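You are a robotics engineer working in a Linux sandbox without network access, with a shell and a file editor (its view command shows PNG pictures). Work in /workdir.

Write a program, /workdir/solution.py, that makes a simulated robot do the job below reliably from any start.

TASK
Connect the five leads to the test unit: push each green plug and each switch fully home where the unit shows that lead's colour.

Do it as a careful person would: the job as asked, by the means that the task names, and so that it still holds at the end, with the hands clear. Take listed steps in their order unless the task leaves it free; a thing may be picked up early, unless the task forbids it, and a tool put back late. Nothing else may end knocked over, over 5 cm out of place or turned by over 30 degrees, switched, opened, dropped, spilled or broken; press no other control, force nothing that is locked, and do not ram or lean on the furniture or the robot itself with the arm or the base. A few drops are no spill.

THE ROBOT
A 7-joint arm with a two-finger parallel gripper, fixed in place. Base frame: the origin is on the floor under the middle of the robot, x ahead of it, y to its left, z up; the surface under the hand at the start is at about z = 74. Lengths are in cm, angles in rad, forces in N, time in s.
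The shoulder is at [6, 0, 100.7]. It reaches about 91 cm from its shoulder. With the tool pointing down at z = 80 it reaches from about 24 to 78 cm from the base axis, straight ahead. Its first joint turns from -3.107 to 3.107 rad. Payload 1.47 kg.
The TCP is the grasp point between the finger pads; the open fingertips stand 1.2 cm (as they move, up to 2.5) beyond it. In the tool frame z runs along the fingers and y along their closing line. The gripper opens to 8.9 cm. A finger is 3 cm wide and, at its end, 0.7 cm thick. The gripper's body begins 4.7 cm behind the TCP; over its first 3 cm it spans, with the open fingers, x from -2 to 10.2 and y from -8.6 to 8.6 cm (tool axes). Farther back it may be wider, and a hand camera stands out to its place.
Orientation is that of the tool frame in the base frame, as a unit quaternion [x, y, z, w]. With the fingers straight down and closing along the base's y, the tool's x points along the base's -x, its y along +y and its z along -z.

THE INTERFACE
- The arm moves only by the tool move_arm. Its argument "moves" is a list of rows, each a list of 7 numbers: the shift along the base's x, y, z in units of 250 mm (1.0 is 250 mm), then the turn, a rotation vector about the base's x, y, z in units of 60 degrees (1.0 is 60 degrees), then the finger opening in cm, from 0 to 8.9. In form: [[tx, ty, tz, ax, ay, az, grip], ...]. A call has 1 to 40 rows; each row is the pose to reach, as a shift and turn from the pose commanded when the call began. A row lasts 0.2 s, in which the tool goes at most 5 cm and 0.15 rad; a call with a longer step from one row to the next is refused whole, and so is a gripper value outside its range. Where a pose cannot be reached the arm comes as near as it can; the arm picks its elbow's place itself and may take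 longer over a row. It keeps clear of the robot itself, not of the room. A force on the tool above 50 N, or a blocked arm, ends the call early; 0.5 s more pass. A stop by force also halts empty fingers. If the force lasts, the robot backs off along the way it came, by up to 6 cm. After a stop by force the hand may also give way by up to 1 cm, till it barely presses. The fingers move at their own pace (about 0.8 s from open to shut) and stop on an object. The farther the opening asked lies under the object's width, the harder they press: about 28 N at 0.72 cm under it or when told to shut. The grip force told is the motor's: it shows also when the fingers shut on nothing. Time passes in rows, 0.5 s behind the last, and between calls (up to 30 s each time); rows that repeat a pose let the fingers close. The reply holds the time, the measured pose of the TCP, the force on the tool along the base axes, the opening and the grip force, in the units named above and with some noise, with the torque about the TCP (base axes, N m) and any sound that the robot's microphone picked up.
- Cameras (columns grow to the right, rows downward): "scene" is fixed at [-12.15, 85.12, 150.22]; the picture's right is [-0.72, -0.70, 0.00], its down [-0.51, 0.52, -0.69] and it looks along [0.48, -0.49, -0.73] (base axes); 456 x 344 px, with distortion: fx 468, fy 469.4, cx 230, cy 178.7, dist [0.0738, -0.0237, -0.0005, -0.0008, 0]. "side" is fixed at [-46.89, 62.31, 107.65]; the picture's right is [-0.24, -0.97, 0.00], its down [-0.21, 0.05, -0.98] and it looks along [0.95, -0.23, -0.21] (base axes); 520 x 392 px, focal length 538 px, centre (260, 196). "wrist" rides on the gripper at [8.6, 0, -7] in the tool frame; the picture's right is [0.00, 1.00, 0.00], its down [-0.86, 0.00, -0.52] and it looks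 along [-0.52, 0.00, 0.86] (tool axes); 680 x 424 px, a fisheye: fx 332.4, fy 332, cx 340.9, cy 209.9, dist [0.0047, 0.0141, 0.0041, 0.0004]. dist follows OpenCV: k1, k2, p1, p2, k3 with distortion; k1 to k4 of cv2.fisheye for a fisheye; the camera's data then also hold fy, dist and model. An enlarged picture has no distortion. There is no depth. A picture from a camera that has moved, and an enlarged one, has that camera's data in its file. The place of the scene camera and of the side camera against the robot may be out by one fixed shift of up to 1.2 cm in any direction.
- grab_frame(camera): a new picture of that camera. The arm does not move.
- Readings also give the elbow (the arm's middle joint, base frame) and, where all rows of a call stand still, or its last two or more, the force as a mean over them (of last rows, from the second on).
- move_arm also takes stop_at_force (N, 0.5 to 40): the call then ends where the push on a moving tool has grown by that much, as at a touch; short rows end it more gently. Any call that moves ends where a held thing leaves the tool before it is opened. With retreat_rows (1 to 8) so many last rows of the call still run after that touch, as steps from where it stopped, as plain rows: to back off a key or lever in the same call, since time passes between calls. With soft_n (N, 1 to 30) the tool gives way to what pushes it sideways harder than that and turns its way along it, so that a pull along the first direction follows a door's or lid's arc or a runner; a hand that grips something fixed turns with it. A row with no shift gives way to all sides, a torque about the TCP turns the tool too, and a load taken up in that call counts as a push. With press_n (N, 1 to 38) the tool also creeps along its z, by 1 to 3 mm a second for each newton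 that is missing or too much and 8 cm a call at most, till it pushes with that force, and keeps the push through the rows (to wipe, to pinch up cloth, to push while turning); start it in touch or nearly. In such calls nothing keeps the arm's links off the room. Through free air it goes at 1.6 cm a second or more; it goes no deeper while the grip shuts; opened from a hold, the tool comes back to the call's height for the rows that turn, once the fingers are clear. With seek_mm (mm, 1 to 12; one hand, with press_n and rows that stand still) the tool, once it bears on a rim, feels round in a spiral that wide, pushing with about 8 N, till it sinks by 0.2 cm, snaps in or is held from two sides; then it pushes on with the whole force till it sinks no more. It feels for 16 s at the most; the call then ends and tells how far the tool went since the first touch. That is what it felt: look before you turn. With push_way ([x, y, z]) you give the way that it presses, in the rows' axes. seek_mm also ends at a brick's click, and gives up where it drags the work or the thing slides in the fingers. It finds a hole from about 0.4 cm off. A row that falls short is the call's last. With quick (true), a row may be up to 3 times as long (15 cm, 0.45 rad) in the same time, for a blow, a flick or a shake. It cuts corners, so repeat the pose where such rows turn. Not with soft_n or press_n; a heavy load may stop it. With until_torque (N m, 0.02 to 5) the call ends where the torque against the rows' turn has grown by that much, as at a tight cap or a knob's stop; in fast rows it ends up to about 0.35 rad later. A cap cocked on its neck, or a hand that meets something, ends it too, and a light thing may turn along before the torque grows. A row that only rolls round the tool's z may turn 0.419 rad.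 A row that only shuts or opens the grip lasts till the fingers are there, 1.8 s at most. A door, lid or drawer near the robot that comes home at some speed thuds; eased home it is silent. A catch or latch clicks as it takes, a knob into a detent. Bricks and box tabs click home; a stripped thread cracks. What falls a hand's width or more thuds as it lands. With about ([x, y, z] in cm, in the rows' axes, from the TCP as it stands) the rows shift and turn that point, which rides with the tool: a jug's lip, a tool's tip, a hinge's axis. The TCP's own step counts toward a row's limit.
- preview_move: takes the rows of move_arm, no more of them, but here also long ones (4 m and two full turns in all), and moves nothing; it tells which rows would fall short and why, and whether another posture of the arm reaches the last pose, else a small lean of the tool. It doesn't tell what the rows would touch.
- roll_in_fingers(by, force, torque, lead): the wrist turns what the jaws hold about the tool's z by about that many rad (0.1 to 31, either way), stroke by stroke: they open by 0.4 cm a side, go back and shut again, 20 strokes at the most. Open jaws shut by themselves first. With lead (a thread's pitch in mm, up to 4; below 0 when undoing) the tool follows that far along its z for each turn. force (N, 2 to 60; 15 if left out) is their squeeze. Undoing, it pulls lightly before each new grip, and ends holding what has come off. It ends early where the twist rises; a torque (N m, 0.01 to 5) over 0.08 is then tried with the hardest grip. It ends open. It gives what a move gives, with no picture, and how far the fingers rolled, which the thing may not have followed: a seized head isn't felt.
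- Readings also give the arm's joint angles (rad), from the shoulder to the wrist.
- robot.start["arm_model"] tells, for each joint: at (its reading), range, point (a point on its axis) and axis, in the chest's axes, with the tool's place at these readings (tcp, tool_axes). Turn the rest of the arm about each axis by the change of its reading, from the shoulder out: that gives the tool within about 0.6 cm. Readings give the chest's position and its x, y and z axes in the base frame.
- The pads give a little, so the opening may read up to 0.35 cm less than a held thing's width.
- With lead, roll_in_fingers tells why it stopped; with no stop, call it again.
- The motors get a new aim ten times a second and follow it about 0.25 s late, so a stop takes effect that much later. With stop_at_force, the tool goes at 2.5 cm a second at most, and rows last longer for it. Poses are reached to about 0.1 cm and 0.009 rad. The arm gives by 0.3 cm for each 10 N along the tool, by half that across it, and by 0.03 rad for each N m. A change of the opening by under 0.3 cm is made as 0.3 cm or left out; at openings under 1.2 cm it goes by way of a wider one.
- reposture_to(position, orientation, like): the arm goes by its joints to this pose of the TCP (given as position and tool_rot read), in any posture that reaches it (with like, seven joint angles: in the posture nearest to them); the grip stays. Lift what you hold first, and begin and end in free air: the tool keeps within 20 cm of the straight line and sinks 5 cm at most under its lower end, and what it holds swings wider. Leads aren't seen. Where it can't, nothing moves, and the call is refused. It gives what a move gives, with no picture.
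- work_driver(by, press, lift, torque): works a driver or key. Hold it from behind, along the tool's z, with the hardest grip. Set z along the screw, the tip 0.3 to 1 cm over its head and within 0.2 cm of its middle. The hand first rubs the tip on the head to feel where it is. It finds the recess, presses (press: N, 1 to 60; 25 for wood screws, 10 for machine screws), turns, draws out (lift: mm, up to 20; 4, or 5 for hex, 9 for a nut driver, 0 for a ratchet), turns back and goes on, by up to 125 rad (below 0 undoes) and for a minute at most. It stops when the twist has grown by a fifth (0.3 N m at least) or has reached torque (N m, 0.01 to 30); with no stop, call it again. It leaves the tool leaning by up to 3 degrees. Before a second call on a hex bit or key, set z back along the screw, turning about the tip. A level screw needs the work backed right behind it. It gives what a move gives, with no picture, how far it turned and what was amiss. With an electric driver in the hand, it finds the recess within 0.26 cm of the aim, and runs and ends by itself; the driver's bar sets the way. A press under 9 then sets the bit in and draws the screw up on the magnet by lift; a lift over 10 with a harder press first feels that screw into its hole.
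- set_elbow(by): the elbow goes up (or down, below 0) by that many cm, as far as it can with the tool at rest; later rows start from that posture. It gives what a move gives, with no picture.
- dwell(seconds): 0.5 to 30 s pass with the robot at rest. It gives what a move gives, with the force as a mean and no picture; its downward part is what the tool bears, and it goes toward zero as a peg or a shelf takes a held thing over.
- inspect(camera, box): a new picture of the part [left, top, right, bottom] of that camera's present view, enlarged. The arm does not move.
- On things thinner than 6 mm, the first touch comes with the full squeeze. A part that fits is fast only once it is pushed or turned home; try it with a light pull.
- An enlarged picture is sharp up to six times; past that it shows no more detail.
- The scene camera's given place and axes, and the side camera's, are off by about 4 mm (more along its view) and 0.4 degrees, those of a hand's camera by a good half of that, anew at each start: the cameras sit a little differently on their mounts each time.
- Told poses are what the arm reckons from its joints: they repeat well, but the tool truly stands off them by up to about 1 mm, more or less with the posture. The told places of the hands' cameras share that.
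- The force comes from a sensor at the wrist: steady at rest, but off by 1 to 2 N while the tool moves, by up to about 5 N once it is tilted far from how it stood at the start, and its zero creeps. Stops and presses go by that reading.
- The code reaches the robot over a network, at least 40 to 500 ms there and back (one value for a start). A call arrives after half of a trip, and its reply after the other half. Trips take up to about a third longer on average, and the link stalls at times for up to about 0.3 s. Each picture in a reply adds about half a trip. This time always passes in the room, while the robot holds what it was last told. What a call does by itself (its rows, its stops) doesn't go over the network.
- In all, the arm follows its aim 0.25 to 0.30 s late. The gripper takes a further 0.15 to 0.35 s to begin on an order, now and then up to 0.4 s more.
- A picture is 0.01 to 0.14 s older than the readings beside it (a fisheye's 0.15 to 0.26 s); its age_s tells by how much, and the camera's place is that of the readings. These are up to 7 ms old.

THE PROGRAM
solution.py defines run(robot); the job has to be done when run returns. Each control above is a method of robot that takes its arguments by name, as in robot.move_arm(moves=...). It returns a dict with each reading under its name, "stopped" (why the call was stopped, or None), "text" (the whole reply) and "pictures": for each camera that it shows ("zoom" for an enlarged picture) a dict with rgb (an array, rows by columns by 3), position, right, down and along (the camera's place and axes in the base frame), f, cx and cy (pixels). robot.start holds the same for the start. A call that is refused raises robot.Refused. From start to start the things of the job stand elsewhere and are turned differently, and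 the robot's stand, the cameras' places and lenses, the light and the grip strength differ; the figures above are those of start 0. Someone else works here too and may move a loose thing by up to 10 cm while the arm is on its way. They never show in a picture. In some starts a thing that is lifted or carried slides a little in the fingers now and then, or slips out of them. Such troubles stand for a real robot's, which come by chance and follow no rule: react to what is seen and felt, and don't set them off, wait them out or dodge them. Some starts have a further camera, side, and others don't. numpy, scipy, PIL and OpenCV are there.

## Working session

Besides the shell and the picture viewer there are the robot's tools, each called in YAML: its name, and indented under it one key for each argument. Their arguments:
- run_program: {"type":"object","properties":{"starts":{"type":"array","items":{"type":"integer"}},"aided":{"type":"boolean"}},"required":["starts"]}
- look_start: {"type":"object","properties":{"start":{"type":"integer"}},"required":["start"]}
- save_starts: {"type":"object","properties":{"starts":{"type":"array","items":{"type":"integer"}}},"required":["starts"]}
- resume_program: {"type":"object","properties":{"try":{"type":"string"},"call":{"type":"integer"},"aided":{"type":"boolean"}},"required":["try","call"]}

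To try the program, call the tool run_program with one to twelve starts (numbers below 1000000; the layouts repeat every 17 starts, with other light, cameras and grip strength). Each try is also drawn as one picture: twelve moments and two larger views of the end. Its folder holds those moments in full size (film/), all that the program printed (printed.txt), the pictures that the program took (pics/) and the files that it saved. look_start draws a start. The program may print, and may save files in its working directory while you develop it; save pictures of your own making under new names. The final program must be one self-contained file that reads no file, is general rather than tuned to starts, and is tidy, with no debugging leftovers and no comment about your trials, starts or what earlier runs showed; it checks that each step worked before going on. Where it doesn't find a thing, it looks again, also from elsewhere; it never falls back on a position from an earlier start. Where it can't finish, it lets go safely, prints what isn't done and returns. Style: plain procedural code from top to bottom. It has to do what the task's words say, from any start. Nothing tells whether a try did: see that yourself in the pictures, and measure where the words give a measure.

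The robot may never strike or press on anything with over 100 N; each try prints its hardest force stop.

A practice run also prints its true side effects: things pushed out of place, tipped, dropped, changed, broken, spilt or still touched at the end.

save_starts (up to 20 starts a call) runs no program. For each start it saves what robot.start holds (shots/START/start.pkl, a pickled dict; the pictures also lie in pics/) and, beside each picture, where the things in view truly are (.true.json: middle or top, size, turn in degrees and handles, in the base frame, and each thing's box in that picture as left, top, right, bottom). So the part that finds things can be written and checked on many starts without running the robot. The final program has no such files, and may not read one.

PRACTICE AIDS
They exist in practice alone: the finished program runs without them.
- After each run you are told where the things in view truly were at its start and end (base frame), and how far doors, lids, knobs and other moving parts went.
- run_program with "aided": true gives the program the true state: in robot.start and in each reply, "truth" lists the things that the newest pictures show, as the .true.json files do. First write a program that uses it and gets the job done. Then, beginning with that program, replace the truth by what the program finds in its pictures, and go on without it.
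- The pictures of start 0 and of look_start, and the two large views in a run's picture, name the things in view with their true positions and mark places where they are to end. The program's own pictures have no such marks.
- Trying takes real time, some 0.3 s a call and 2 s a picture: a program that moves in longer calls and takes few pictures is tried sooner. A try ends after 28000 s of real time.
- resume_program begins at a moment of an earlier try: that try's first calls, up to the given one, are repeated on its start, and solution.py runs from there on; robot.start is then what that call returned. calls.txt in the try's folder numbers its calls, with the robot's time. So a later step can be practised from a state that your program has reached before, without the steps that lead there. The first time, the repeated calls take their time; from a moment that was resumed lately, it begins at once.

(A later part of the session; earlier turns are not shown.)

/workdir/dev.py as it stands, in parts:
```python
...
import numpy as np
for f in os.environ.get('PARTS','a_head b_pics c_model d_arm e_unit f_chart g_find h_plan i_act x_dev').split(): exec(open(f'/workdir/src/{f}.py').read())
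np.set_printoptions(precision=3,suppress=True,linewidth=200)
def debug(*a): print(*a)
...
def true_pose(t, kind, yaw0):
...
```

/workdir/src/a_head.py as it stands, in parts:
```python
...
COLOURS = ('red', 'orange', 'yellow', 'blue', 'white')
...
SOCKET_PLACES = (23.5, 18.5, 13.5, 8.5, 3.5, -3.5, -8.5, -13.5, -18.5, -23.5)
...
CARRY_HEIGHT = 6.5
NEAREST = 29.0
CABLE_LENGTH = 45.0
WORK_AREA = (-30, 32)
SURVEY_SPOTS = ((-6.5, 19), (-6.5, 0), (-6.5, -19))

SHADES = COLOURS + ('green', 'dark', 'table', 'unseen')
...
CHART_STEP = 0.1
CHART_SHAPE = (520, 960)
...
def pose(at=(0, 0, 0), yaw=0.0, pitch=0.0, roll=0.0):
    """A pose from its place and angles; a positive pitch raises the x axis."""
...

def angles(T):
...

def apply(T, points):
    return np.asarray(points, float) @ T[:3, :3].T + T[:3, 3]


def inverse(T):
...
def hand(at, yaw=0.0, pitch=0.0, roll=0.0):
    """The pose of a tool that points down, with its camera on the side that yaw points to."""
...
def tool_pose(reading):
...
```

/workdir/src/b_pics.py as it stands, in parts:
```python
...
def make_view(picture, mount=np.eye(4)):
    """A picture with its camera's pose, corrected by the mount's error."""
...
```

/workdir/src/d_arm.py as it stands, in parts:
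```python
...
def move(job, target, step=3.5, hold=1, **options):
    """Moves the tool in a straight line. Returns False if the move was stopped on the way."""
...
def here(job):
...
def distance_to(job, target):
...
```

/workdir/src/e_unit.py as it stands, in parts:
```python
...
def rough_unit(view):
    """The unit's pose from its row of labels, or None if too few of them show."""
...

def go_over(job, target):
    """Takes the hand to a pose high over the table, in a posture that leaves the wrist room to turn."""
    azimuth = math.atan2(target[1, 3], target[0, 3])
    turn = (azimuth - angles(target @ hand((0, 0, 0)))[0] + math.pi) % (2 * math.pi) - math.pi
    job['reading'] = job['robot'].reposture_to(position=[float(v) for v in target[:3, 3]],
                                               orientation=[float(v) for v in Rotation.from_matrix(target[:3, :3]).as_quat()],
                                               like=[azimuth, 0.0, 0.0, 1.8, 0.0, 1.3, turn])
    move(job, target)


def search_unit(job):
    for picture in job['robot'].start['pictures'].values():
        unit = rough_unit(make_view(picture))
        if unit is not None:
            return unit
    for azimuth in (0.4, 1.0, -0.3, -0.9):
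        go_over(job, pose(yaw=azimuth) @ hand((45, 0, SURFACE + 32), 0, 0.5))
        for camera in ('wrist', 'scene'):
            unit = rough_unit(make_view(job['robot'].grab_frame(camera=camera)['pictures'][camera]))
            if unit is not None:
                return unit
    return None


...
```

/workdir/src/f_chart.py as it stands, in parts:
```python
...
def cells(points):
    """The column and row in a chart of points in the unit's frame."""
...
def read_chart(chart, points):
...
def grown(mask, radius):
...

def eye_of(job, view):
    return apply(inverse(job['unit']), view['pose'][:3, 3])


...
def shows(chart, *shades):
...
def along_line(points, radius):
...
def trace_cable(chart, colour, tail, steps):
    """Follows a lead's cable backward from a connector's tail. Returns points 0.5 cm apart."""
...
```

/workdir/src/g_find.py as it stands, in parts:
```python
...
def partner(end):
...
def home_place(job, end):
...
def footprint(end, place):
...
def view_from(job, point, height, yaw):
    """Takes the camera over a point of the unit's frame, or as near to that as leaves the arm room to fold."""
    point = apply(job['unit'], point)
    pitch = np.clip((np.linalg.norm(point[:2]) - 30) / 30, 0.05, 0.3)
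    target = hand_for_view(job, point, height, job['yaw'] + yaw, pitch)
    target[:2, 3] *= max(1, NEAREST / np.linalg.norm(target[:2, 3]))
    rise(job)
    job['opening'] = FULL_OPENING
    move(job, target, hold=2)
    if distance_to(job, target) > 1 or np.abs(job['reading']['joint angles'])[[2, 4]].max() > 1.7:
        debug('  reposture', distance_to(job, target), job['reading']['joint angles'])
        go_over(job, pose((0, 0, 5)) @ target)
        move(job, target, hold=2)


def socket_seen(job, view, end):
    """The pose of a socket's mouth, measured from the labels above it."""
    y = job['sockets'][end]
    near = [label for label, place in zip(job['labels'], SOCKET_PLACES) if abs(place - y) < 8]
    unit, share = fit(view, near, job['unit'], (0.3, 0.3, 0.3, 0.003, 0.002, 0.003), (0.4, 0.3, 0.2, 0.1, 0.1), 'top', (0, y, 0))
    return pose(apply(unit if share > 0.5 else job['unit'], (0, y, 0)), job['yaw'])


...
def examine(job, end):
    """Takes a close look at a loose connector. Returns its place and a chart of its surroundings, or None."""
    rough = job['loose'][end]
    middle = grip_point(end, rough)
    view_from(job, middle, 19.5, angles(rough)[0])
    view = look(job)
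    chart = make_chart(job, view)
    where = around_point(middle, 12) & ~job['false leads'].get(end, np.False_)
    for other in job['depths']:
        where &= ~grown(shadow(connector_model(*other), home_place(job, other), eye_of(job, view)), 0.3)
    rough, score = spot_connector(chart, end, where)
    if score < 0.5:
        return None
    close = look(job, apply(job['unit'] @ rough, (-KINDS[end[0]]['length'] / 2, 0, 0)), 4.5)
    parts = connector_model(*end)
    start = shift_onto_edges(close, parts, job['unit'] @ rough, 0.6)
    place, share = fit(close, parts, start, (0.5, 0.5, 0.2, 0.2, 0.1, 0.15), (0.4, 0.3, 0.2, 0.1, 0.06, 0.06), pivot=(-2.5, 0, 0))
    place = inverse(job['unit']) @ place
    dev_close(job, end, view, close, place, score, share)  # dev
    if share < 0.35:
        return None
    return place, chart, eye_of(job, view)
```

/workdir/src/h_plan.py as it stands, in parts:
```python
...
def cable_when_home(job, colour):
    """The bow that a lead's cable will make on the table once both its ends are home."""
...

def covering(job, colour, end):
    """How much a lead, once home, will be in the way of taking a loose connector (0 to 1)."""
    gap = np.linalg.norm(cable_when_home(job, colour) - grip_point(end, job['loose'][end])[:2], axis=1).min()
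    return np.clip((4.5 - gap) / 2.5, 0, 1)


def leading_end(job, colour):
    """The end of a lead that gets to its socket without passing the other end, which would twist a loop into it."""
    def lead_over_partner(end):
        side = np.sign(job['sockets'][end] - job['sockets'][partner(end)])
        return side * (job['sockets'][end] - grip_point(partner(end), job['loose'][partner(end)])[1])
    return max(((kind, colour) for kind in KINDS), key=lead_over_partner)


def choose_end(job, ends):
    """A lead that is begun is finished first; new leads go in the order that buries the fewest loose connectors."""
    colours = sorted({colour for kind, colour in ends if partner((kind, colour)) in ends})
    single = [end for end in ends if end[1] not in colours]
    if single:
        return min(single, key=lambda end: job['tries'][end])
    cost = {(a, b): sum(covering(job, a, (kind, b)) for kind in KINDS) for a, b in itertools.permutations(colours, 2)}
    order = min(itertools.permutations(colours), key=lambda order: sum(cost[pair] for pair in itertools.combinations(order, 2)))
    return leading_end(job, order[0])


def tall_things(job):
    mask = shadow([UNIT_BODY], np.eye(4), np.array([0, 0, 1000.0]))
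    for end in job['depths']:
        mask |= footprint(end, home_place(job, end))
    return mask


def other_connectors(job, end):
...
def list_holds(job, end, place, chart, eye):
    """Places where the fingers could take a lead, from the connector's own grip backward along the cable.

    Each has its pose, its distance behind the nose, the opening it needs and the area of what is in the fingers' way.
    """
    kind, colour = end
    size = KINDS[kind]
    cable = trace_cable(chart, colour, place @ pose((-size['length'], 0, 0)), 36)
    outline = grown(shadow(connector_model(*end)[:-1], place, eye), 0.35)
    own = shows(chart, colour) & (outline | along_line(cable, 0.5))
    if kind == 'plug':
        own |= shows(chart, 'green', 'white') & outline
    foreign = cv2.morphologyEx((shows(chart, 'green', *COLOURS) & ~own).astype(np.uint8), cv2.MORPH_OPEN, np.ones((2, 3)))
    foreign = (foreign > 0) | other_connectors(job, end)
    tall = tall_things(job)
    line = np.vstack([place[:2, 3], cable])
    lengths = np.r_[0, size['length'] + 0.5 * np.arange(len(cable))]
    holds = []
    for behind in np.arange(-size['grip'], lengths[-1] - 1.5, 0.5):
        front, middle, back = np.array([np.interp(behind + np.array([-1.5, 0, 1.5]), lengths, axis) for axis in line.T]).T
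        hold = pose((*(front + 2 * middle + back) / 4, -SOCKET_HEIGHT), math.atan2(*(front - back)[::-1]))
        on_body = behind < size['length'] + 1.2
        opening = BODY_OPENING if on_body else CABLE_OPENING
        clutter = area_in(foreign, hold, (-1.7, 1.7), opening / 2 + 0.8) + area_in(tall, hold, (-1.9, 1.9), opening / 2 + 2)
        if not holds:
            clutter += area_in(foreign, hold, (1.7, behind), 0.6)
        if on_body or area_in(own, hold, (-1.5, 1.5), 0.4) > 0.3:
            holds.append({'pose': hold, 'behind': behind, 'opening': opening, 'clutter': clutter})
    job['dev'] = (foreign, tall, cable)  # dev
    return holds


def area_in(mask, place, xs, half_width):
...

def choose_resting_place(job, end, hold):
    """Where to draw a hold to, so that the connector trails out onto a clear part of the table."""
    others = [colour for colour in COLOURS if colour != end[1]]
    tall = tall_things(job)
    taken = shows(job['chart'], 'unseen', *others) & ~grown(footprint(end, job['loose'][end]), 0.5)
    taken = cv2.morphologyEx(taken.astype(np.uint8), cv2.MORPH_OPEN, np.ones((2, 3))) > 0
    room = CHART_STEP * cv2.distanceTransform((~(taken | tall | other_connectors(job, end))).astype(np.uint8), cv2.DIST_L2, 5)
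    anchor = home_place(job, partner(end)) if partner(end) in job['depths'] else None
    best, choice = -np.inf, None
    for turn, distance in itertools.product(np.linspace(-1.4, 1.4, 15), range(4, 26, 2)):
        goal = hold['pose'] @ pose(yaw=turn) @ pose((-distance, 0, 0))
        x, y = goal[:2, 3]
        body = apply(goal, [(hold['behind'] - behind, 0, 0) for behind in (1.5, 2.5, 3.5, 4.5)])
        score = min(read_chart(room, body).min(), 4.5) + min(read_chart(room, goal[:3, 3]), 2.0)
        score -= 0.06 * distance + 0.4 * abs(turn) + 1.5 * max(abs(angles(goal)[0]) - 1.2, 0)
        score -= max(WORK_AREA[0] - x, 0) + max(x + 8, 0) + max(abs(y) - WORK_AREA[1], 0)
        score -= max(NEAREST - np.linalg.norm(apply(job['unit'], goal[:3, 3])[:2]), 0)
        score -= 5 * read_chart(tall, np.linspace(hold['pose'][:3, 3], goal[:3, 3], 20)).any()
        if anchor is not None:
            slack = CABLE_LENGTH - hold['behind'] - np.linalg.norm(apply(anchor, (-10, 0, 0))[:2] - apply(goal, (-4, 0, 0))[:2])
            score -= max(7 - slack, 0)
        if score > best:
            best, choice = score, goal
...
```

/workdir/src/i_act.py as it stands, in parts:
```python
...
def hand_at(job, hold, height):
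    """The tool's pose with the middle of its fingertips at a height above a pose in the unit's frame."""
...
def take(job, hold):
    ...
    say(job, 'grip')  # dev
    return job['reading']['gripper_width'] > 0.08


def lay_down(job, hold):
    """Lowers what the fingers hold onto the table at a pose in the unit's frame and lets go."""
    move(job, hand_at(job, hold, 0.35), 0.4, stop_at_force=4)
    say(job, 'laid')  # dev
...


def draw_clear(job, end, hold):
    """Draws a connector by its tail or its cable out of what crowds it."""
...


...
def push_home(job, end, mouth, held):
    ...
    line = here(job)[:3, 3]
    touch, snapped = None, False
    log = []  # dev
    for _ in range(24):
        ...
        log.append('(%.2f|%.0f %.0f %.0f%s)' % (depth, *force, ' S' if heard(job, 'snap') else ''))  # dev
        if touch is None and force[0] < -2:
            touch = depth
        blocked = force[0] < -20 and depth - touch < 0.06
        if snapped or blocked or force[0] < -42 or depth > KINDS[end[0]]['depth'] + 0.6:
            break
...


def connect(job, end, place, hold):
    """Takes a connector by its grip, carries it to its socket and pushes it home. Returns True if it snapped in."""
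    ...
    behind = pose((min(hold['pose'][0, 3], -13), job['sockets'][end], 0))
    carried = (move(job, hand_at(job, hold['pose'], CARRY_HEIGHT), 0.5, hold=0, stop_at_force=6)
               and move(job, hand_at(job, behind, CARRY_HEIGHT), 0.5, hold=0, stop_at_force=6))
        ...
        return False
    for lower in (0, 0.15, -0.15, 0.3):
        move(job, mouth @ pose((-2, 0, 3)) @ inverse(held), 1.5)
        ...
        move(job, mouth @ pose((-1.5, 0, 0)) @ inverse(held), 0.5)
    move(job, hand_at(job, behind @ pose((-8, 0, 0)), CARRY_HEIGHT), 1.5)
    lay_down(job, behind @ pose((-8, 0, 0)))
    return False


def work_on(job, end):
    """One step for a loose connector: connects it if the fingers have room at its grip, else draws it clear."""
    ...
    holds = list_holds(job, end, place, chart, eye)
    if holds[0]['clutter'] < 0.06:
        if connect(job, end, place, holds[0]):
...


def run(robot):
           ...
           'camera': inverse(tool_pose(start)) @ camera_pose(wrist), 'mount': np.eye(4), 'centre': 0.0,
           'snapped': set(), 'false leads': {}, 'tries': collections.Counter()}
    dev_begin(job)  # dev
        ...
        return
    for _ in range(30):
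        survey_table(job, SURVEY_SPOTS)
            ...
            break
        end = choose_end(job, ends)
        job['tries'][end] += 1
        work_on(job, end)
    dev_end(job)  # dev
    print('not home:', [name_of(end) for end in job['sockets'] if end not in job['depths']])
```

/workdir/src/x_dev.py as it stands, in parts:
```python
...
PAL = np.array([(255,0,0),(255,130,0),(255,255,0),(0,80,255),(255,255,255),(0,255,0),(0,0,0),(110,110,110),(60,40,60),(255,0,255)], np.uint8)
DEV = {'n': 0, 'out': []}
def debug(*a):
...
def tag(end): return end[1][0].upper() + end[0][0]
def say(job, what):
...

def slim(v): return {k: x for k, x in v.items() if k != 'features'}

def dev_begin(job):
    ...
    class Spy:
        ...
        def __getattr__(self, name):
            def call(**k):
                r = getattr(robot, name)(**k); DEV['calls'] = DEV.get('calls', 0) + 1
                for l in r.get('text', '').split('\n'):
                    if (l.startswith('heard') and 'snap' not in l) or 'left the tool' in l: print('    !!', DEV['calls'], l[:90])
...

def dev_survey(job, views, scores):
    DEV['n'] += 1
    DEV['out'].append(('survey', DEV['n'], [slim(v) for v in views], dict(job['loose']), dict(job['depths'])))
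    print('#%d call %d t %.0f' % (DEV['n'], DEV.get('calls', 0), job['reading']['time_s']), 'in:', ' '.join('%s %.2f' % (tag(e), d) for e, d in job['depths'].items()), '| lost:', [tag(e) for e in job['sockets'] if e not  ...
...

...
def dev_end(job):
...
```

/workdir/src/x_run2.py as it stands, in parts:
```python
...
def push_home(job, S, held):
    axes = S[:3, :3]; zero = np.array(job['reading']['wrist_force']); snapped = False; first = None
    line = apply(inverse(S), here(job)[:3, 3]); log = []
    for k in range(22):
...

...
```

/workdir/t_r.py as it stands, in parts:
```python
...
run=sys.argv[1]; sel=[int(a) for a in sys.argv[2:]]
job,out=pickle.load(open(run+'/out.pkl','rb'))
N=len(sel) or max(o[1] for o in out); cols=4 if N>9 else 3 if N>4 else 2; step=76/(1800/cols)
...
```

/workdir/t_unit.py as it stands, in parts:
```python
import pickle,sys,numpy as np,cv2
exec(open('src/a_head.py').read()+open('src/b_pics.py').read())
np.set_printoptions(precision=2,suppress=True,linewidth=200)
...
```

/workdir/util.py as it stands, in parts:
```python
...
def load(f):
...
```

View /workdir/tmp/a.png

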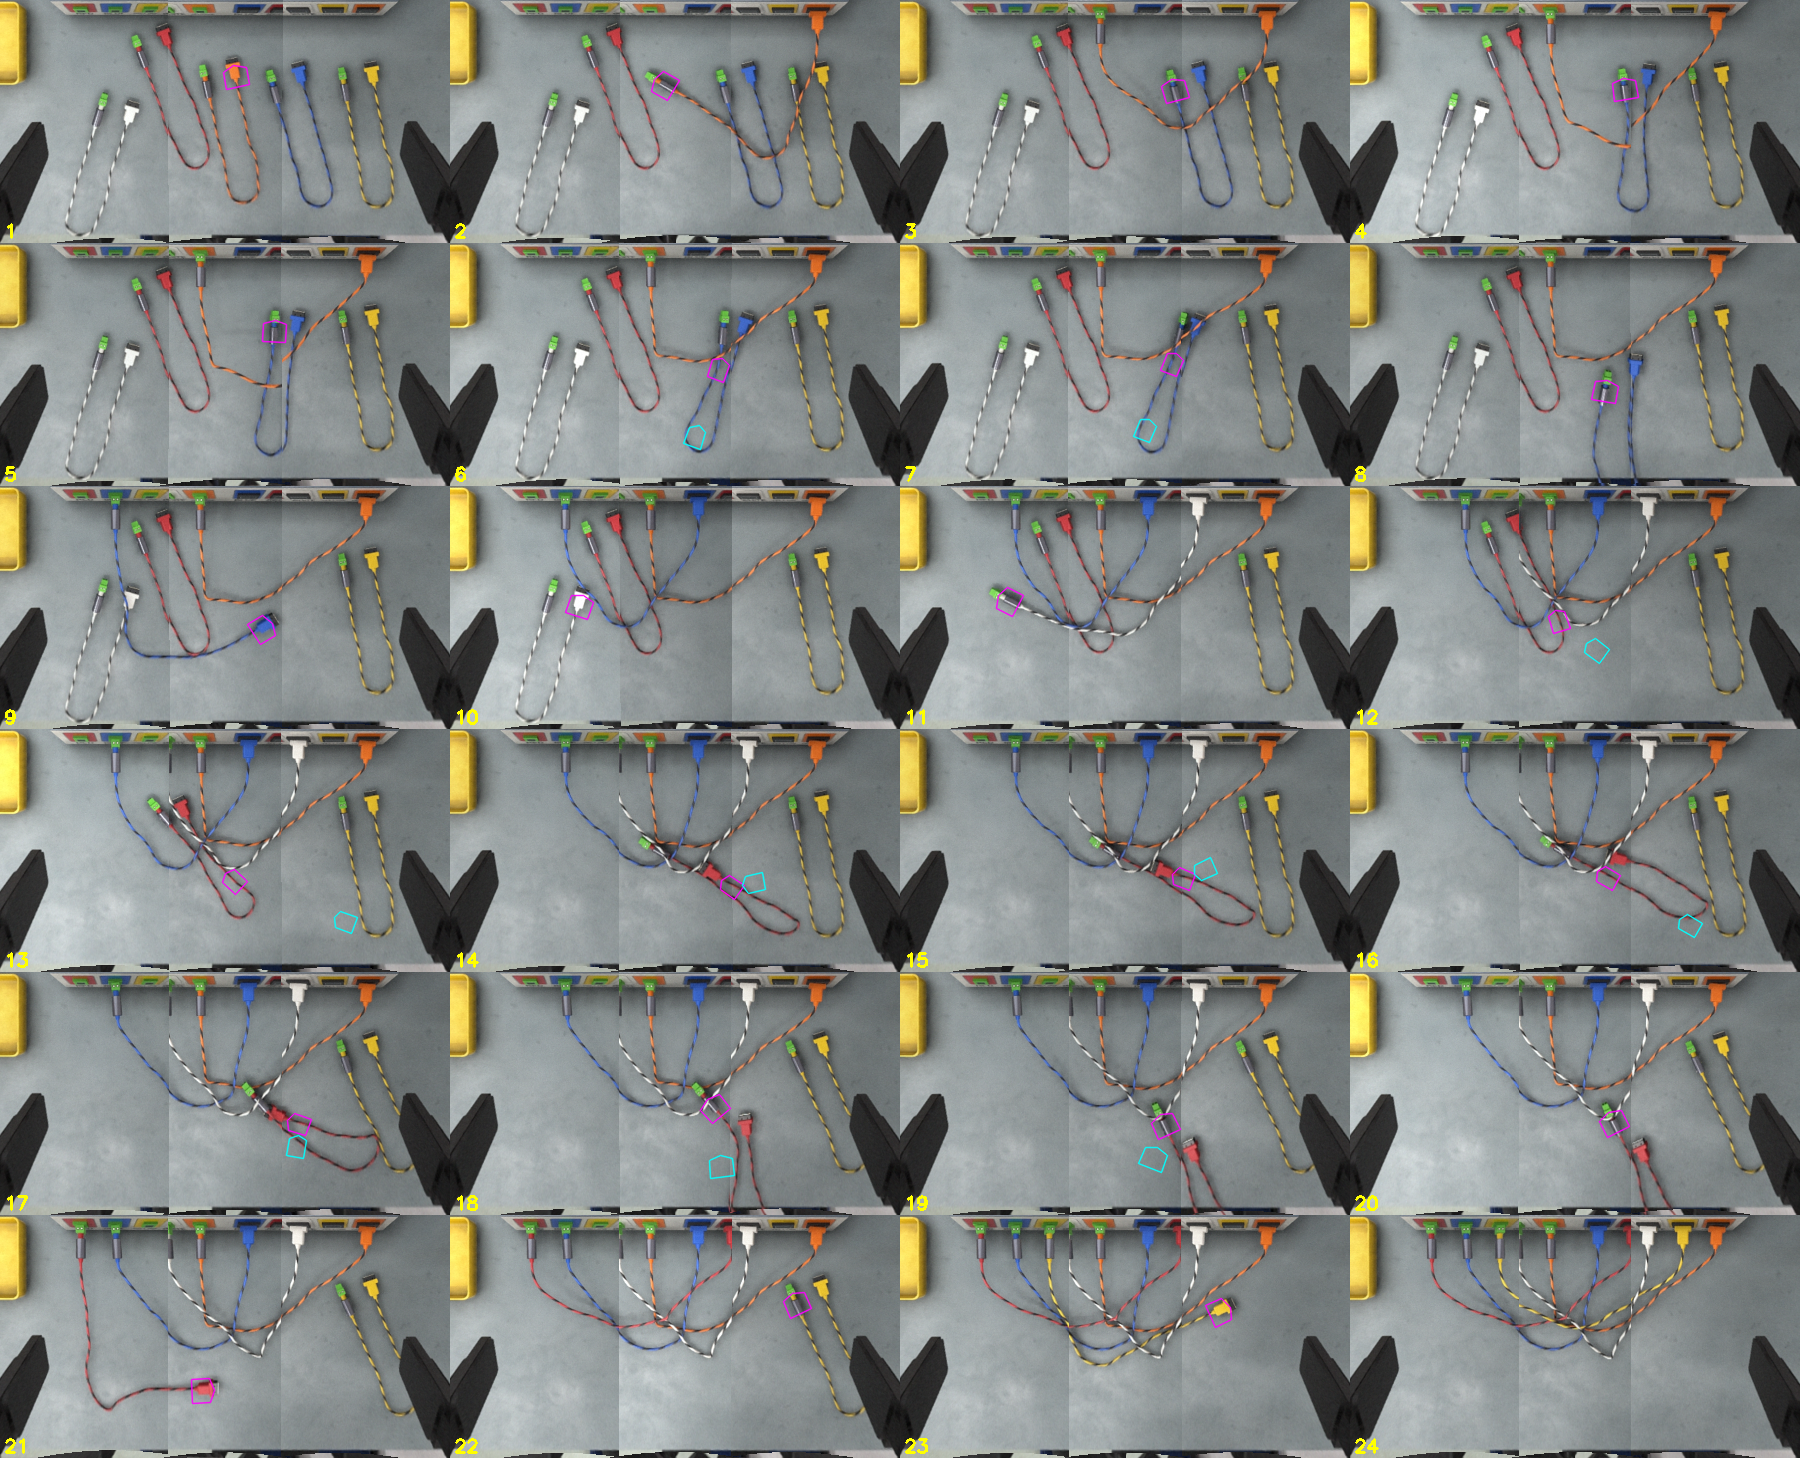

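```bash
cd /workdir; grep -v "seat \|loose " runs/013_start19/printed.txt | cut -c1-250 | sed -n '18,40p;74,92p'; ls -la --time-style=full-iso runs/013_start19 runs/013_start23 runs/012_start2 runs/012_start6| grep -v "^total"
```

```text
#3 call 88 t 124 in: Op 0.81 Os 0.78 | lost: []
   Bp score 1.0 share 0.98 [-12.42  -8.41  -3.34] [15.02  0.13  0.03]
    CONNECT call 91 behind 3.6 clutter 0.0
    down 137.5 [-12.5   -8.38  -1.29] F [0.2, 0.1, 0.3] w 2.6 
    grip 139.5 [-12.61  -8.37  -1.33] F [0.1, -0.2, 0.1] w 1.41 
    carried 149.5 [-12.66   5.65   5.  ] F [3.2, -0.4, -0.8] w 1.41 21: the force on the tool changed by as 
    laid 155.7 [-12.61  -8.31  -1.15] F [-0.1, 0.1, -0.3] w 1.41 
#4 call 108 t 166 in: Op 0.80 Os 0.72 | lost: []
   Bp score 1.0 share 0.99 [-12.28  -8.41  -3.32] [ 8.59  0.11 -0.01]
    CONNECT call 111 behind 3.6 clutter 0.0
    down 180.2 [-12.5   -8.3   -1.35] F [0.0, 0.2, 0.5] w 2.6 
    grip 182.4 [-12.4   -8.3   -1.34] F [0.0, 0.1, 0.8] w 1.41 
    carried 192.4 [-12.69   5.45   4.99] F [3.5, -0.2, -0.6] w 1.41 21: the force on the tool changed by as 
    laid 198.6 [-12.45  -8.32  -1.2 ] F [0.4, 0.2, 0.2] w 1.41 
#5 call 129 t 208 in: Op 0.79 Os 0.72 | lost: []
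   Bp score 0.97 share 1.0 [-12.12  -8.26  -3.31] [-3.15  0.1  -0.08]
    CONNECT call 132 behind 3.6 clutter 0.0
    down 224.8 [-12.2   -8.14  -1.42] F [0.7, 0.4, 0.6] w 2.6 
    grip 227.0 [-12.19  -8.16  -1.32] F [0.0, 0.3, 0.8] w 1.41 
    carried 236.8 [-12.53   5.4    4.93] F [3.3, -0.2, -0.4] w 1.41 20: the force on the tool changed by as 
    laid 243.0 [-12.31  -8.11  -1.17] F [0.3, 0.0, 0.3] w 1.41 
#6 call 151 t 253 in: Op 0.81 Os 0.74 | lost: []
   Bp score 1.0 share 0.99 [-12.15  -8.14  -3.31] [-5.11  0.13 -0.04]
    carried 464.4 [-17.6  -13.45   4.95] F [0.4, -0.2, 0.6] w 1.61 
    held 0.88 [-0.03 -0.02 -0.26] [-0.27 -1.61 -1.54]
    push (-0.39|0 0 0) (-0.12|0 -0 0) (0.00|-2 0 0) (0.13|-6 0 2) (0.15|-10 0 3) (0.16|-15 1 4) (0.17|-19 1 4) (0.17|-24 2 5)
    held 0.92 [-0.    0.01  0.03] [ 0.13  1.35 -1.19]
    push (-0.34|0 0 0) (-0.12|-0 -0 0) (0.04|-3 -0 2) (0.09|-7 0 3) (0.11|-11 0 4) (0.11|-15 0 5) (0.19|-23 1 8) (0.20|-25 1 8) (0.21|-28 2 8) (0.80|-20 -0 4 S) (0.80|-26 0 6)
#11 call 323 t 514 in: Bp 0.85 Op 0.80 Bs 0.85 Ws 0.79 Os 0.74 | lost: []
   Wp score 0.93 share 1.0 [-16.45  19.52  -3.33] [62.65  0.04 -0.42]
    CONNECT call 326 behind 3.6 clutter 0.0
    down 529.2 [-16.6   19.47  -1.32] F [0.0, -0.2, 0.9] w 2.64 
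    grip 531.4 [-16.6   19.47  -1.32] F [0.3, -0.4, 1.1] w 1.41 
    carried 539.7 [-16.64   8.66   4.95] F [0.1, -0.3, 0.9] w 1.41 
    held 1.0 [ 0.03 -0.   -0.03] [-0.24  0.1   0.23]
    push (-0.31|0 0 0) (-0.14|-0 0 -0) (-0.01|-2 0 0) (0.10|-6 -0 1) (0.15|-11 -1 4) (0.17|-13 -1 3) (0.27|-15 -1 3) (0.34|-19 -2 4) (0.39|-23 -2 4) (0.76|-19 -0 3 S) (0.76|-23 -1 3)
#12 call 363 t 571 in: Bp 0.84 Wp 0.81 Op 0.80 Bs 0.82 Ws 0.80 Os 0.73 | lost: []
   Rs score 0.96 share 0.89 [-4.46  9.53 -3.5 ] [20.73  0.35 -0.76]
    DRAW call 366 behind 20.25 clutter 0.25 to [-24.77  -3.64] 52.99
    down 586.4 [-20.09   2.82  -1.33] F [-0.1, 0.1, 3.0] w 1.47 
    touch 587.9 [-20.1    2.81  -1.35] F [-0.1, 0.1, 2.8] w 1.47 5: the force on the tool changed by as m
    grip 589.9 [-20.13   2.79  -1.36] F [0.4, 0.0, 1.3] w 0.09 
runs/012_start2:
drwxr-xr-x  4 agent agent     4096 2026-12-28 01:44:02.613761123 +0000 .
drwxr-xr-x 16 agent agent     4096 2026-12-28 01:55:05.285785343 +0000 ..
-rw-r--r--  1 agent agent     6998 1970-01-01 00:00:00.000000000 +0000 calls.txt
drwxr-xr-x  2 agent agent     4096 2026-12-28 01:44:02.573761121 +0000 film
-rw-r--r--  1 agent agent  1320069 1970-01-01 00:00:00.000000000 +0000 film.png
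-rw-r--r--  1 agent agent 42464458 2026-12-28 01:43:52.781760763 +0000 out.pkl
drwxr-xr-x  2 agent agent     4096 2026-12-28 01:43:52.761642554 +0000 pics
-rw-r--r--  1 agent agent     7377 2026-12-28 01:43:52.781760763 +0000 printed.txt
-rw-r--r--  1 agent agent    29640 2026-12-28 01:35:19.574720782 +0000 solution.py

runs/012_start6:
drwxr-xr-x  4 agent agent     4096 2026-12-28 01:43:08.097759130 +0000 .
drwxr-xr-x 16 agent agent     4096 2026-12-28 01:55:05.285785343 +0000 ..
-rw-r--r--  1 agent agent     6796 1970-01-01 00:00:00.000000000 +0000 calls.txt
drwxr-xr-x  2 agent agent     4096 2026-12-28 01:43:07.961759125 +0000 film
-rw-r--r--  1 agent agent  1320316 1970-01-01 00:00:00.000000000 +0000 film.png
-rw-r--r--  1 agent agent 42464458 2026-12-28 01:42:58.629758784 +0000 out.pkl
drwxr-xr-x  2 agent agent     4096 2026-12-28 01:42:58.603482532 +0000 pics
-rw-r--r--  1 agent agent     7582 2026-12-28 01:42:58.629758784 +0000 printed.txt
-rw-r--r--  1 agent agent    29640 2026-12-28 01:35:19.313793188 +0000 solution.py

runs/013_start19:
drwxr-xr-x  4 agent agent      4096 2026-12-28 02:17:28.813834448 +0000 .
drwxr-xr-x 16 agent agent      4096 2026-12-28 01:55:05.285785343 +0000 ..
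-rw-r--r--  1 agent agent     14393 1970-01-01 00:00:00.000000000 +0000 calls.txt
drwxr-xr-x  2 agent agent      4096 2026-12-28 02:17:28.557834438 +0000 film
-rw-r--r--  1 agent agent   1333333 1970-01-01 00:00:00.000000000 +0000 film.png
-rw-r--r--  1 agent agent 117074309 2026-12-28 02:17:11.337833809 +0000 out.pkl
drwxr-xr-x  2 agent agent     12288 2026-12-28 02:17:09.687855718 +0000 pics
-rw-r--r--  1 agent agent     19367 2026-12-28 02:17:11.337833809 +0000 printed.txt
-rw-r--r--  1 agent agent     52035 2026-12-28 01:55:05.214147203 +0000 solution.py

runs/013_start23:
drwxr-xr-x  4 agent agent   4096 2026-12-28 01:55:09.973785514 +0000 .
drwxr-xr-x 16 agent agent   4096 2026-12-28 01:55:05.285785343 +0000 ..
drwxr-xr-x  2 agent agent   4096 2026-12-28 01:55:09.969785514 +0000 film
-rw-r--r--  1 agent agent 778875 1970-01-01 00:00:00.000000000 +0000 film.png
drwxr-xr-x  2 agent agent   4096 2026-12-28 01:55:05.621247608 +0000 pics
-rw-r--r--  1 agent agent   1583 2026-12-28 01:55:06.157785375 +0000 printed.txt
-rw-r--r--  1 agent agent  52035 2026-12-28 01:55:05.292744688 +0000 solution.py
```

```bash
cd /workdir; df -h . | tail -1; du -sh runs; cat > t_l.py <<'E'
exec(open('dev.py').read())
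for n in range(17):
    s=pickle.load(open(f'shots/{n}/start.pkl','rb'))
    u=rough_unit(make_view(s['pictures']['scene']))
    print(n,np.round(s['position']),round(math.degrees(angles(tool_pose(s)@hand((0,0,0)))[0])),np.round(s['joint angles'],2),apply(inverse(u),s['position']).round(0))
print(s['arm_model'])
E
python3 t_l.py; grep -n "" runs/013_start19/calls.txt | sed -n 1,12p | cut -c1-200; python3 -c "
import json;print(json.load(open('/workdir/runs/013_start19/pics/000_wrist.json')).keys())"; ls runs/013_start19/pics | sed -n 7,20p
```

```text
/dev/vda        252G  2.1G   80G   3% /
672M	runs
0 [ 22.  37. 102.] 179 [ 1.19 -0.26 -0.02  2.15  0.    1.25 -1.96] [-30.   6.  24.]
1 [ 44. -14. 103.] 180 [-0.78 -0.27  0.38  2.1   0.1   1.29  2.7 ] [-16.  -7.  25.]
2 [ 44.  30. 105.] 180 [ 0.61  0.02  0.04  1.79 -0.    1.33 -2.48] [-18. -13.  27.]
3 [ 44.  10. 103.] 180 [ 1.56 -0.67 -0.99  2.12 -0.55  1.45 -2.38] [-18.   7.  25.]
4 [ 45.  22. 102.] 180 [ 0.56 -0.09 -0.05  2.   -0.    1.24 -2.63] [-19.  -5.  24.]
5 [ 38.  26. 109.] 180 [ 0.7  -0.21 -0.02  1.92 -0.    1.43 -2.46] [-25.  -9.  31.]
6 [ 45. -11. 106.] 180 [-0.75 -0.28  0.41  2.04  0.11  1.36  2.77] [-11.  -9.  28.]
7 [ 31. -28. 101.] 180 [-0.85 -0.33  0.    2.26  0.    1.21  2.3 ] [-30. -26.  23.]
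8 [ 37.  12. 111.] 180 [ 1.21 -0.6  -0.57  2.05 -0.31  1.61 -2.43] [-19.   8.  33.]
9 [ 33.  16. 108.] -180 [ 0.93 -0.58 -0.29  2.22 -0.16  1.48 -2.44] [-31. -17.  30.]
10 [ 27.  33. 102.] 180 [ 0.97 -0.28  0.03  2.17  0.01  1.25 -2.15] [-30.   4.  24.]
11 [ 44. -20. 106.] -180 [-0.66 -0.19  0.16  1.97  0.03  1.36  2.63] [-18. -19.  28.]
12 [ 45.   7. 106.] 180 [ 1.51 -0.67 -0.98  2.03 -0.54  1.54 -2.47] [-29. -16.  28.]
13 [ 37.  28. 111.] -180 [ 0.7  -0.2   0.04  1.85  0.01  1.49 -2.41] [-20.  34.  33.]
14 [ 19.  35. 106.] 180 [ 1.19 -0.35  0.02  2.12  0.01  1.38 -1.93] [-28.   3.  28.]
15 [ 42.  32. 106.] 180 [ 0.69  0.03  0.04  1.74  0.    1.37 -2.42] [-18. -11.  28.]
16 [ 42.   2. 107.] 180 [ 1.38 -0.8  -0.87  2.09 -0.58  1.63 -2.5 ] [-41. -22.  29.]
{'at': [1.3748, -0.8039, -0.87057, 2.08706, -0.58346, 1.63241, -2.49634], 'range': [[-3.05433, 3.05433], [-2.02458, 2.05949], [-3.05433, 3.05433], [-0.05236, 3.15905], [-3.05433, 3.05433], [-1.65806, 3.10669], [-3.05433, 3.05433]], 'point': [[6.0, 0.0, 0.0], [6.0, 0.0, 0.0], [1.89, -20.7, 20.33], [6.29, -19.18, 22.77], [35.85, -2.26, 31.31], [35.85, -2.26, 31.31], [41.91, 2.32, 21.61]], 'axis': [[0.0, 0.0, 1.0], [-0.9808, 0.1948, 0.0], [-0.1403, -0.7063, 0.6938], [-0.5287, 0.6459, 0.5507], [0.7973, 0.6005, 0.0611], [-0.6017, 0.7988, 0.0009], [-0.0009, 0.0004, -1.0]], 'slides': [False, False, False, False, False, False, False], 'tcp': [41.9, 2.32, 6.63], 'tool_axes': [[-1.0, -0.0004, 0.0009], [-0.0004, 1.0, 0.0004], [-0.0009, 0.0004, -1.0]]}
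1:1 3.9 s reposture_to
2:2 5.0 s move_arm
3:3 6.6 s move_arm
4:4 7.6 s move_arm
5:5 7.7 s grab_frame
6:6 7.9 s grab_frame
7:7 10.3 s move_arm
8:8 10.4 s grab_frame
9:9 12.7 s move_arm
10:10 12.7 s grab_frame
11:11 15.0 s move_arm
12:12 15.1 s grab_frame
dict_keys(['position', 'right', 'down', 'along', 'f', 'cx', 'cy', 'fy', 'dist', 'model', 'age_s'])
006_wrist.json
006_wrist.png
007_wrist.json
007_wrist.png
009_wrist.json
009_wrist.png
012_wrist.json
012_wrist.png
014_wrist.json
014_wrist.png
017_wrist.json
017_wrist.png
018_zoom.json
018_zoom.png
```

```bash
cd /workdir; rm runs/013_start19/out.pkl.bak 2>/dev/null; python3 - <<'E'
import re
def sub(p,a,b):
    s=open('/workdir/src/'+p).read(); assert a in s,(p,a); open('/workdir/src/'+p,'w').write(s.replace(a,b))
def between(p,a,b,new):
    s=open('/workdir/src/'+p).read(); i=s.index(a); j=s.index(b,i) if b else len(s); open('/workdir/src/'+p,'w').write(s[:i]+new+s[j:])
between('e_unit.py','def go_over','def search_unit','')
open('/workdir/src/d_arm.py','a').write('''def go_over(job, target):
    """Takes the hand to a pose high over the table, in a posture that leaves the wrist room to turn."""
    roll = job['reading']['joint angles'][6]
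    if abs(roll) > 1.8:
        move(job, here(job) @ pose(yaw=-roll), hold=0)
    move(job, target, hold=2)
    if distance_to(job, target) < 1 and np.abs(job['reading']['joint angles'])[[2, 4]].max() < 1.7:
        return
    debug('  reposture', distance_to(job, target), job['reading']['joint angles'])
    above = pose((0, 0, 6)) @ target
    azimuth = math.atan2(target[1, 3], target[0, 3])
    move(job, above)
    try:
        job['reading'] = job['robot'].reposture_to(
            position=above[:3, 3].tolist(), orientation=Rotation.from_matrix(above[:3, :3]).as_quat().tolist(),
            like=[azimuth, 0.0, 0.0, 1.8, 0.0, 1.3, wrapped(azimuth - angles(target @ hand((0, 0, 0)))[0])])
    except job['robot'].Refused:
        job['reading'] = job['robot'].set_elbow(by=10)
    move(job, target, hold=2)
''')
sub('a_head.py','def apply(T','''def wrapped(angle):
    return (angle + math.pi) % (2 * math.pi) - math.pi


def apply(T''')
between('g_find.py',"    move(job, target, hold=2)\n    if distance_to","def socket_seen","    go_over(job, target)\n\n\n")
sub('g_find.py',"view_from(job, middle, 19.5, angles(rough)[0])","view_from(job, middle, 19.5, np.clip(angles(rough)[0], -1.2, 1.2))")

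between('h_plan.py','def covering','def leading_end','''def overlap(job, path, end):
    """How far a loose connector has to go back for a cable along this path to stay off it and off its own cable."""
    behind = np.arange(26.0)
    line = apply(job['loose'][end], np.outer(-behind, (1, 0, 0)))[:, :2]
    near = np.linalg.norm(line[:, None] - path, axis=2).min(1) < CABLE_GAP
    return behind[near].max() + 1 if near.any() else 0.0


''')
between('h_plan.py','def choose_end','def tall_things','''def choose_step(job, ends):
    """The connector to work on next, and the paths of the cables that it has to make way for (none if it is to go home).

    A lead that is begun is finished first. A lead caught under another is hard to get out, so the leads go in the
    order that needs the least making way, and whatever the next one would cover is moved back before.
    """
    colours = sorted({colour for kind, colour in ends if partner((kind, colour)) in ends})
    single = [end for end in ends if end[1] not in colours]
    if single:
        return min(single, key=lambda end: job['tries'][end]), []
    paths = {colour: cable_when_home(job, colour) for colour in colours}
    overlaps = {(colour, end): overlap(job, paths[colour], end) for colour in colours for end in ends}

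    def earlier(order, end):
        return order[:order.index(end[1])]

    def trouble(order):
        shifts = np.array([max((overlaps[colour, end] for colour in earlier(order, end)), default=0) for end in ends])
        return (shifts > 0).sum() + (shifts ** 2).sum() / 200

    order = min(itertools.permutations(colours), key=trouble)
    in_the_way = [end for end in ends if end[1] != order[0] and overlaps[order[0], end] and job['shifts'][end] < 3]
    debug('    order', ''.join(colour[0] for colour in order), trouble(order), [(tag(end), overlaps[order[0], end]) for end in in_the_way])
    if not in_the_way:
        return leading_end(job, order[0]), []
    end = max(in_the_way, key=lambda end: overlaps[order[0], end])
    return end, [paths[colour] for colour in earlier(order, end)]


''')
sub('h_plan.py',"""        clutter = area_in(foreign, hold, (-1.7, 1.7), opening / 2 + 0.8) + area_in(tall, hold, (-1.9, 1.9), opening / 2 + 2)
""","""        clutter = area_in(foreign, hold, (-1.7, 1.7), opening / 2 + 0.8) + area_in(tall, hold, (-1.9, 1.9), opening / 2 + 2)
        cost = clutter + 0.1 * area_in(foreign, hold, (-2.5, 2.5), opening / 2 + 1.6) + 0.012 * behind
""")
sub('h_plan.py',"'clutter': clutter}","'clutter': clutter, 'cost': cost}")
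sub('h_plan.py',"""    cable = trace_cable(chart, colour, place @ pose((-size['length'], 0, 0)), 36)
""","""    others = other_connectors(job, end)
    cable = trace_cable(np.where(others, SHADES.index('dark'), chart), colour, place @ pose((-size['length'], 0, 0)), 36)
""")
sub('h_plan.py',"foreign = (foreign > 0) | other_connectors(job, end)","foreign = (foreign > 0) | others")
between('h_plan.py','def choose_resting_place',None,'''def choose_resting_place(job, end, hold, paths):
    """Where to draw a hold to, so that the connector trails out onto a clear part of the table, behind some paths."""
    tall = tall_things(job)
    taken = shows(job['chart'], 'unseen', *(colour for colour in COLOURS if colour != end[1]))
    taken &= ~grown(footprint(end, job['loose'][end]), 0.5)
    taken = (cv2.morphologyEx(taken.astype(np.uint8), cv2.MORPH_OPEN, np.ones((2, 3))) > 0) | tall | other_connectors(job, end)
    if partner(end) in job['loose']:
        taken |= along_line(apply(job['loose'][partner(end)], [(0, 0, 0), (-20, 0, 0)]), 0.2)
    room = distances_from(taken)
    bows = np.zeros(CHART_SHAPE, np.uint8)
    for path in paths:
        cv2.fillPoly(bows, [np.round(cells(path)).astype(np.int32)], 1)
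    room_behind_bows = distances_from(bows > 0) - distances_from(bows == 0)
    best, choice = -np.inf, None
    for turn, distance in itertools.product(np.linspace(-1.4, 1.4, 29), range(3, 26)):
        goal = hold['pose'] @ pose(yaw=turn) @ pose((-distance, 0, 0))
        x, y = goal[:2, 3]
        body = apply(goal, [(hold['behind'] - behind, 0, 0) for behind in (0, 1.5, 3, 4.5, 6)])
        score = min(read_chart(room, body[1:4]).min(), 4.0) + min(read_chart(room, goal[:3, 3]), 2.0)
        score -= 2 * max(CABLE_GAP + 1.5 - read_chart(room_behind_bows, body).min(), 0)
        score -= 0.06 * distance + 0.8 * abs(turn) + 1.5 * max(abs(angles(goal)[0]) - 1.2, 0)
        score -= max(WORK_AREA[0] - x, 0) + max(x + 8, 0) + max(abs(y) - WORK_AREA[1], 0)
        score -= max(NEAREST - np.linalg.norm(apply(job['unit'], goal[:3, 3])[:2]), 0)
        score -= 5 * read_chart(tall, np.linspace(hold['pose'][:3, 3], goal[:3, 3], 20)).any()
        if partner(end) in job['depths']:
            span = apply(home_place(job, partner(end)), (-10, 0, 0))[:2] - apply(goal, (-4, 0, 0))[:2]
            score -= max(hold['behind'] + np.linalg.norm(span) + 7 - CABLE_LENGTH, 0)
        if score > best:
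            best, choice = score, goal
    return choice
''')
sub('f_chart.py','def eye_of','''def distances_from(mask):
    return np.minimum(CHART_STEP * cv2.distanceTransform((~mask).astype(np.uint8), cv2.DIST_L2, 5), 100)


def eye_of''')
sub('a_head.py',"CABLE_LENGTH = 45.0\n","CABLE_LENGTH = 45.0\nCABLE_GAP = 2.0\n")
sub('i_act.py',"def draw_clear(job, end, hold):","def draw_clear(job, end, hold, paths):")
sub('i_act.py',"choose_resting_place(job, end, hold)","choose_resting_place(job, end, hold, paths)")
sub('i_act.py',"['gripper_width'] > 0.08","['gripper_width'] > 0.04")
sub('i_act.py',"hand_at(job, hold, 0.35)","hand_at(job, hold, 0.22)")
sub('i_act.py',"""    touch, snapped = None, False
""","""    snapped = False
""")
sub('i_act.py',"""        if touch is None and force[0] < -2:
            touch = depth
        blocked = force[0] < -20 and depth - touch < 0.06
""","""        blocked = force[0] < -30 and depth < 0.1
""")
between('i_act.py',"    carried = (move","    for lower in","""    height = CARRY_HEIGHT
    if job['snags'][end]:
        behind, height = pose((-6, job['sockets'][end], 0)), CARRY_HEIGHT + 3
    carried = (move(job, hand_at(job, hold['pose'], height), 0.5, hold=0, stop_at_force=6)
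               and move(job, hand_at(job, behind, height), 0.5, hold=0, stop_at_force=6))
    say(job, 'carried')  # dev
    if not carried:
        if job['reading']['gripper_width'] > 0.04:
            job['snags'][end] += 1
            move(job, hand_at(job, hold['pose'], height), 2)
            lay_down(job, hold['pose'])
        return False
""")
sub('i_act.py',"""    move(job, hand_at(job, behind @ pose((-8, 0, 0)), CARRY_HEIGHT), 1.5)
    lay_down(job, behind @ pose((-8, 0, 0)))
""","""    behind = pose((-22, job['sockets'][end], 0))
    move(job, hand_at(job, behind, CARRY_HEIGHT), 0.5, stop_at_force=6)
    lay_down(job, behind)
""")
sub('i_act.py',"def work_on(job, end):","def work_on(job, end, paths):")
between('i_act.py',"    if holds[0]['clutter'] < 0.06:","def run","""    if job['snags'][end] > 1:
        job['snags'][end] = 0
        draw_clear(job, end, min(holds, key=lambda hold: hold['cost'] - 0.03 * hold['behind']), paths)
    elif paths or holds[0]['clutter'] > 0.06:
        draw_clear(job, end, min(holds, key=lambda hold: hold['cost']), paths)
    elif connect(job, end, place, holds[0]):
        job['snapped'].add(end)


""")
sub('i_act.py',"'tries': collections.Counter()}","'tries': collections.Counter(), 'shifts': collections.Counter(),\n           'snags': collections.Counter()}")
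sub('i_act.py',"""        end = choose_end(job, ends)
        job['tries'][end] += 1
        work_on(job, end)
""","""        end, paths = choose_step(job, ends)
        job['shifts' if paths else 'tries'][end] += 1
        work_on(job, end, paths)
""")
sub('i_act.py',"range(30)","range(32)")
sub('x_dev.py',"def slim(v): return {k: x for k, x in v.items() if k != 'features'}","def slim(v): return dict({k: x for k, x in v.items() if k not in ('features', 'rgb')}, file=DEV['names'][id(v['rgb'])])")
sub('x_dev.py',"DEV = {'n': 0, 'out': []}","DEV = {'n': 0, 'out': [], 'names': {}}")
sub('x_dev.py',"                for l in r.get(","                for cam, p in r.get('pictures', {}).items(): DEV['names'][id(p['rgb'])] = '%03d_%s' % (DEV['calls'], cam)\n                for l in r.get(")
sub('x_dev.py',"def dev_survey(job, views, scores):\n","def dev_survey(job, views, scores):\n    dev_end(job)\n")
E
cat >> dev.py <<'E'
def load_run(run):
    job,out=pickle.load(open(run+'/out.pkl','rb'))
    def fill(v):
        if 'rgb' not in v: v['rgb']=np.ascontiguousarray(cv2.imread(f"{run}/pics/{v['file']}.png")[...,::-1])
    for o in out:
        if o[0]=='survey': [fill(v) for v in o[2]]
        if o[0]=='close': fill(o[3]); fill(o[4])
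    job.update({k:collections.Counter() for k in ('tries','shifts','snags')}); job['false leads']={}
    return job,out
E
sed -i "s/job,out=pickle.load(open(run+'\/out.pkl','rb'))/job,out=load_run(run)/" t_r.py
./build.sh
cat > t_c.py <<'E'
exec(open('dev.py').read())
import json
# plan on the true start layouts
for n in range(17):
    s=pickle.load(open(f'shots/{n}/start.pkl','rb'))
    u=rough_unit(make_view(s['pictures']['scene']))
    T={}
    for f in glob.glob(f'shots/{n}/**/*.true.json',recursive=True):
        j=json.load(open(f)); 
        for t in (j if isinstance(j,list) else j.get('things',[])): T[t['name']]=t
    job={'unit':u,'sockets':dict(zip([('plug',c) for c in 'red blue yellow white orange'.split()]+[('switch',c) for c in 'blue red white yellow orange'.split()],SOCKET_PLACES)),'tries':collections.Counter(),'shifts':collections.Counter()}
    job['loose']={e:inverse(u)@true_pose(T[f'{e[1]} lead {e[0]}'],e[0],angles(u)[0]) for e in job['sockets'] if f'{e[1]} lead {e[0]}' in T}
    print(n,len(job['loose']),end=' ')
    print(choose_step(job,list(job['loose']))[0])
print([cable_when_home(job,c)[:,0].min().round(1) for c in COLOURS])
E
python3 t_c.py | paste - - | cut -c1-200
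```

```text
0 10     order owrby 6.9350000000000005 [('Bp', np.float64(14.0)), ('Yp', np.float64(12.0)), ('Bs', np.float64(13.0))]	('plug', 'blue')
1 10     order rbyow 7.27 [('Bp', np.float64(9.0)), ('Op', np.float64(12.0)), ('Ws', np.float64(10.0)), ('Os', np.float64(8.0))]	('plug', 'orange')
2 10     order rbyow 6.955 [('Bp', np.float64(4.0)), ('Wp', np.float64(1.0)), ('Op', np.float64(11.0)), ('Ws', np.float64(3.0)), ('Os', np.float64(10.0))]	('plug', 'orange')
3 10     order orwby 6.17 [('Bp', np.float64(12.0)), ('Yp', np.float64(5.0)), ('Bs', np.float64(12.0))]	('plug', 'blue')
4 10     order owrby 7.734999999999999 [('Bp', np.float64(13.0)), ('Yp', np.float64(11.0)), ('Bs', np.float64(13.0)), ('Ys', np.float64(4.0))]	('plug', 'blue')
5 10     order rbyow 10.01 [('Bp', np.float64(6.0)), ('Wp', np.float64(8.0)), ('Op', np.float64(18.0)), ('Ws', np.float64(10.0)), ('Os', np.float64(15.0))]	('plug', 'orange')
6 10     order rbyow 6.85 [('Bp', np.float64(5.0)), ('Op', np.float64(13.0)), ('Ws', np.float64(5.0)), ('Os', np.float64(11.0))]	('plug', 'orange')
7 10     order owrby 7.529999999999999 [('Bp', np.float64(12.0)), ('Yp', np.float64(6.0)), ('Bs', np.float64(13.0)), ('Ys', np.float64(6.0))]	('switch', 'blue')
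8 10     order rbyow 8.915 [('Bp', np.float64(7.0)), ('Wp', np.float64(6.0)), ('Op', np.float64(15.0)), ('Ws', np.float64(9.0)), ('Os', np.float64(13.0))]	('plug', 'orange')
9 10     order rbyow 6.195 [('Bp', np.float64(5.0)), ('Op', np.float64(10.0)), ('Ws', np.float64(7.0)), ('Os', np.float64(9.0))]	('plug', 'orange')
10 10     order orbwy 8.15 [('Bp', np.float64(12.0)), ('Yp', np.float64(4.0)), ('Bs', np.float64(15.0))]	('switch', 'blue')
11 10     order rbyow 5.445 [('Bp', np.float64(3.0)), ('Op', np.float64(8.0)), ('Ws', np.float64(6.0)), ('Os', np.float64(8.0))]	('plug', 'orange')
12 10     order rbyow 8.885 [('Bp', np.float64(6.0)), ('Op', np.float64(15.0)), ('Ws', np.float64(14.0)), ('Os', np.float64(12.0))]	('plug', 'orange')
13 10     order rbyow 6.984999999999999 [('Bp', np.float64(4.0)), ('Op', np.float64(13.0)), ('Ws', np.float64(7.0)), ('Os', np.float64(11.0))]	('plug', 'orange')
14 10     order rbyow 5.85 [('Bp', np.float64(4.0)), ('Op', np.float64(10.0)), ('Ws', np.float64(7.0)), ('Os', np.float64(8.0))]	('plug', 'orange')
15 10     order rbyow 7.83 [('Bp', np.float64(7.0)), ('Op', np.float64(11.0)), ('Ws', np.float64(14.0)), ('Os', np.float64(9.0))]	('switch', 'white')
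16 10     order wrbyo 8.335 [('Bp', np.float64(12.0)), ('Op', np.float64(11.0)), ('Bs', np.float64(4.0)), ('Rs', np.float64(13.0)), ('Os', np.float64(13.0))]	('switch', 'red')
[np.float64(-17.1), np.float64(-19.3), np.float64(-17.1), np.float64(-21.6), np.float64(-21.6)]	
```

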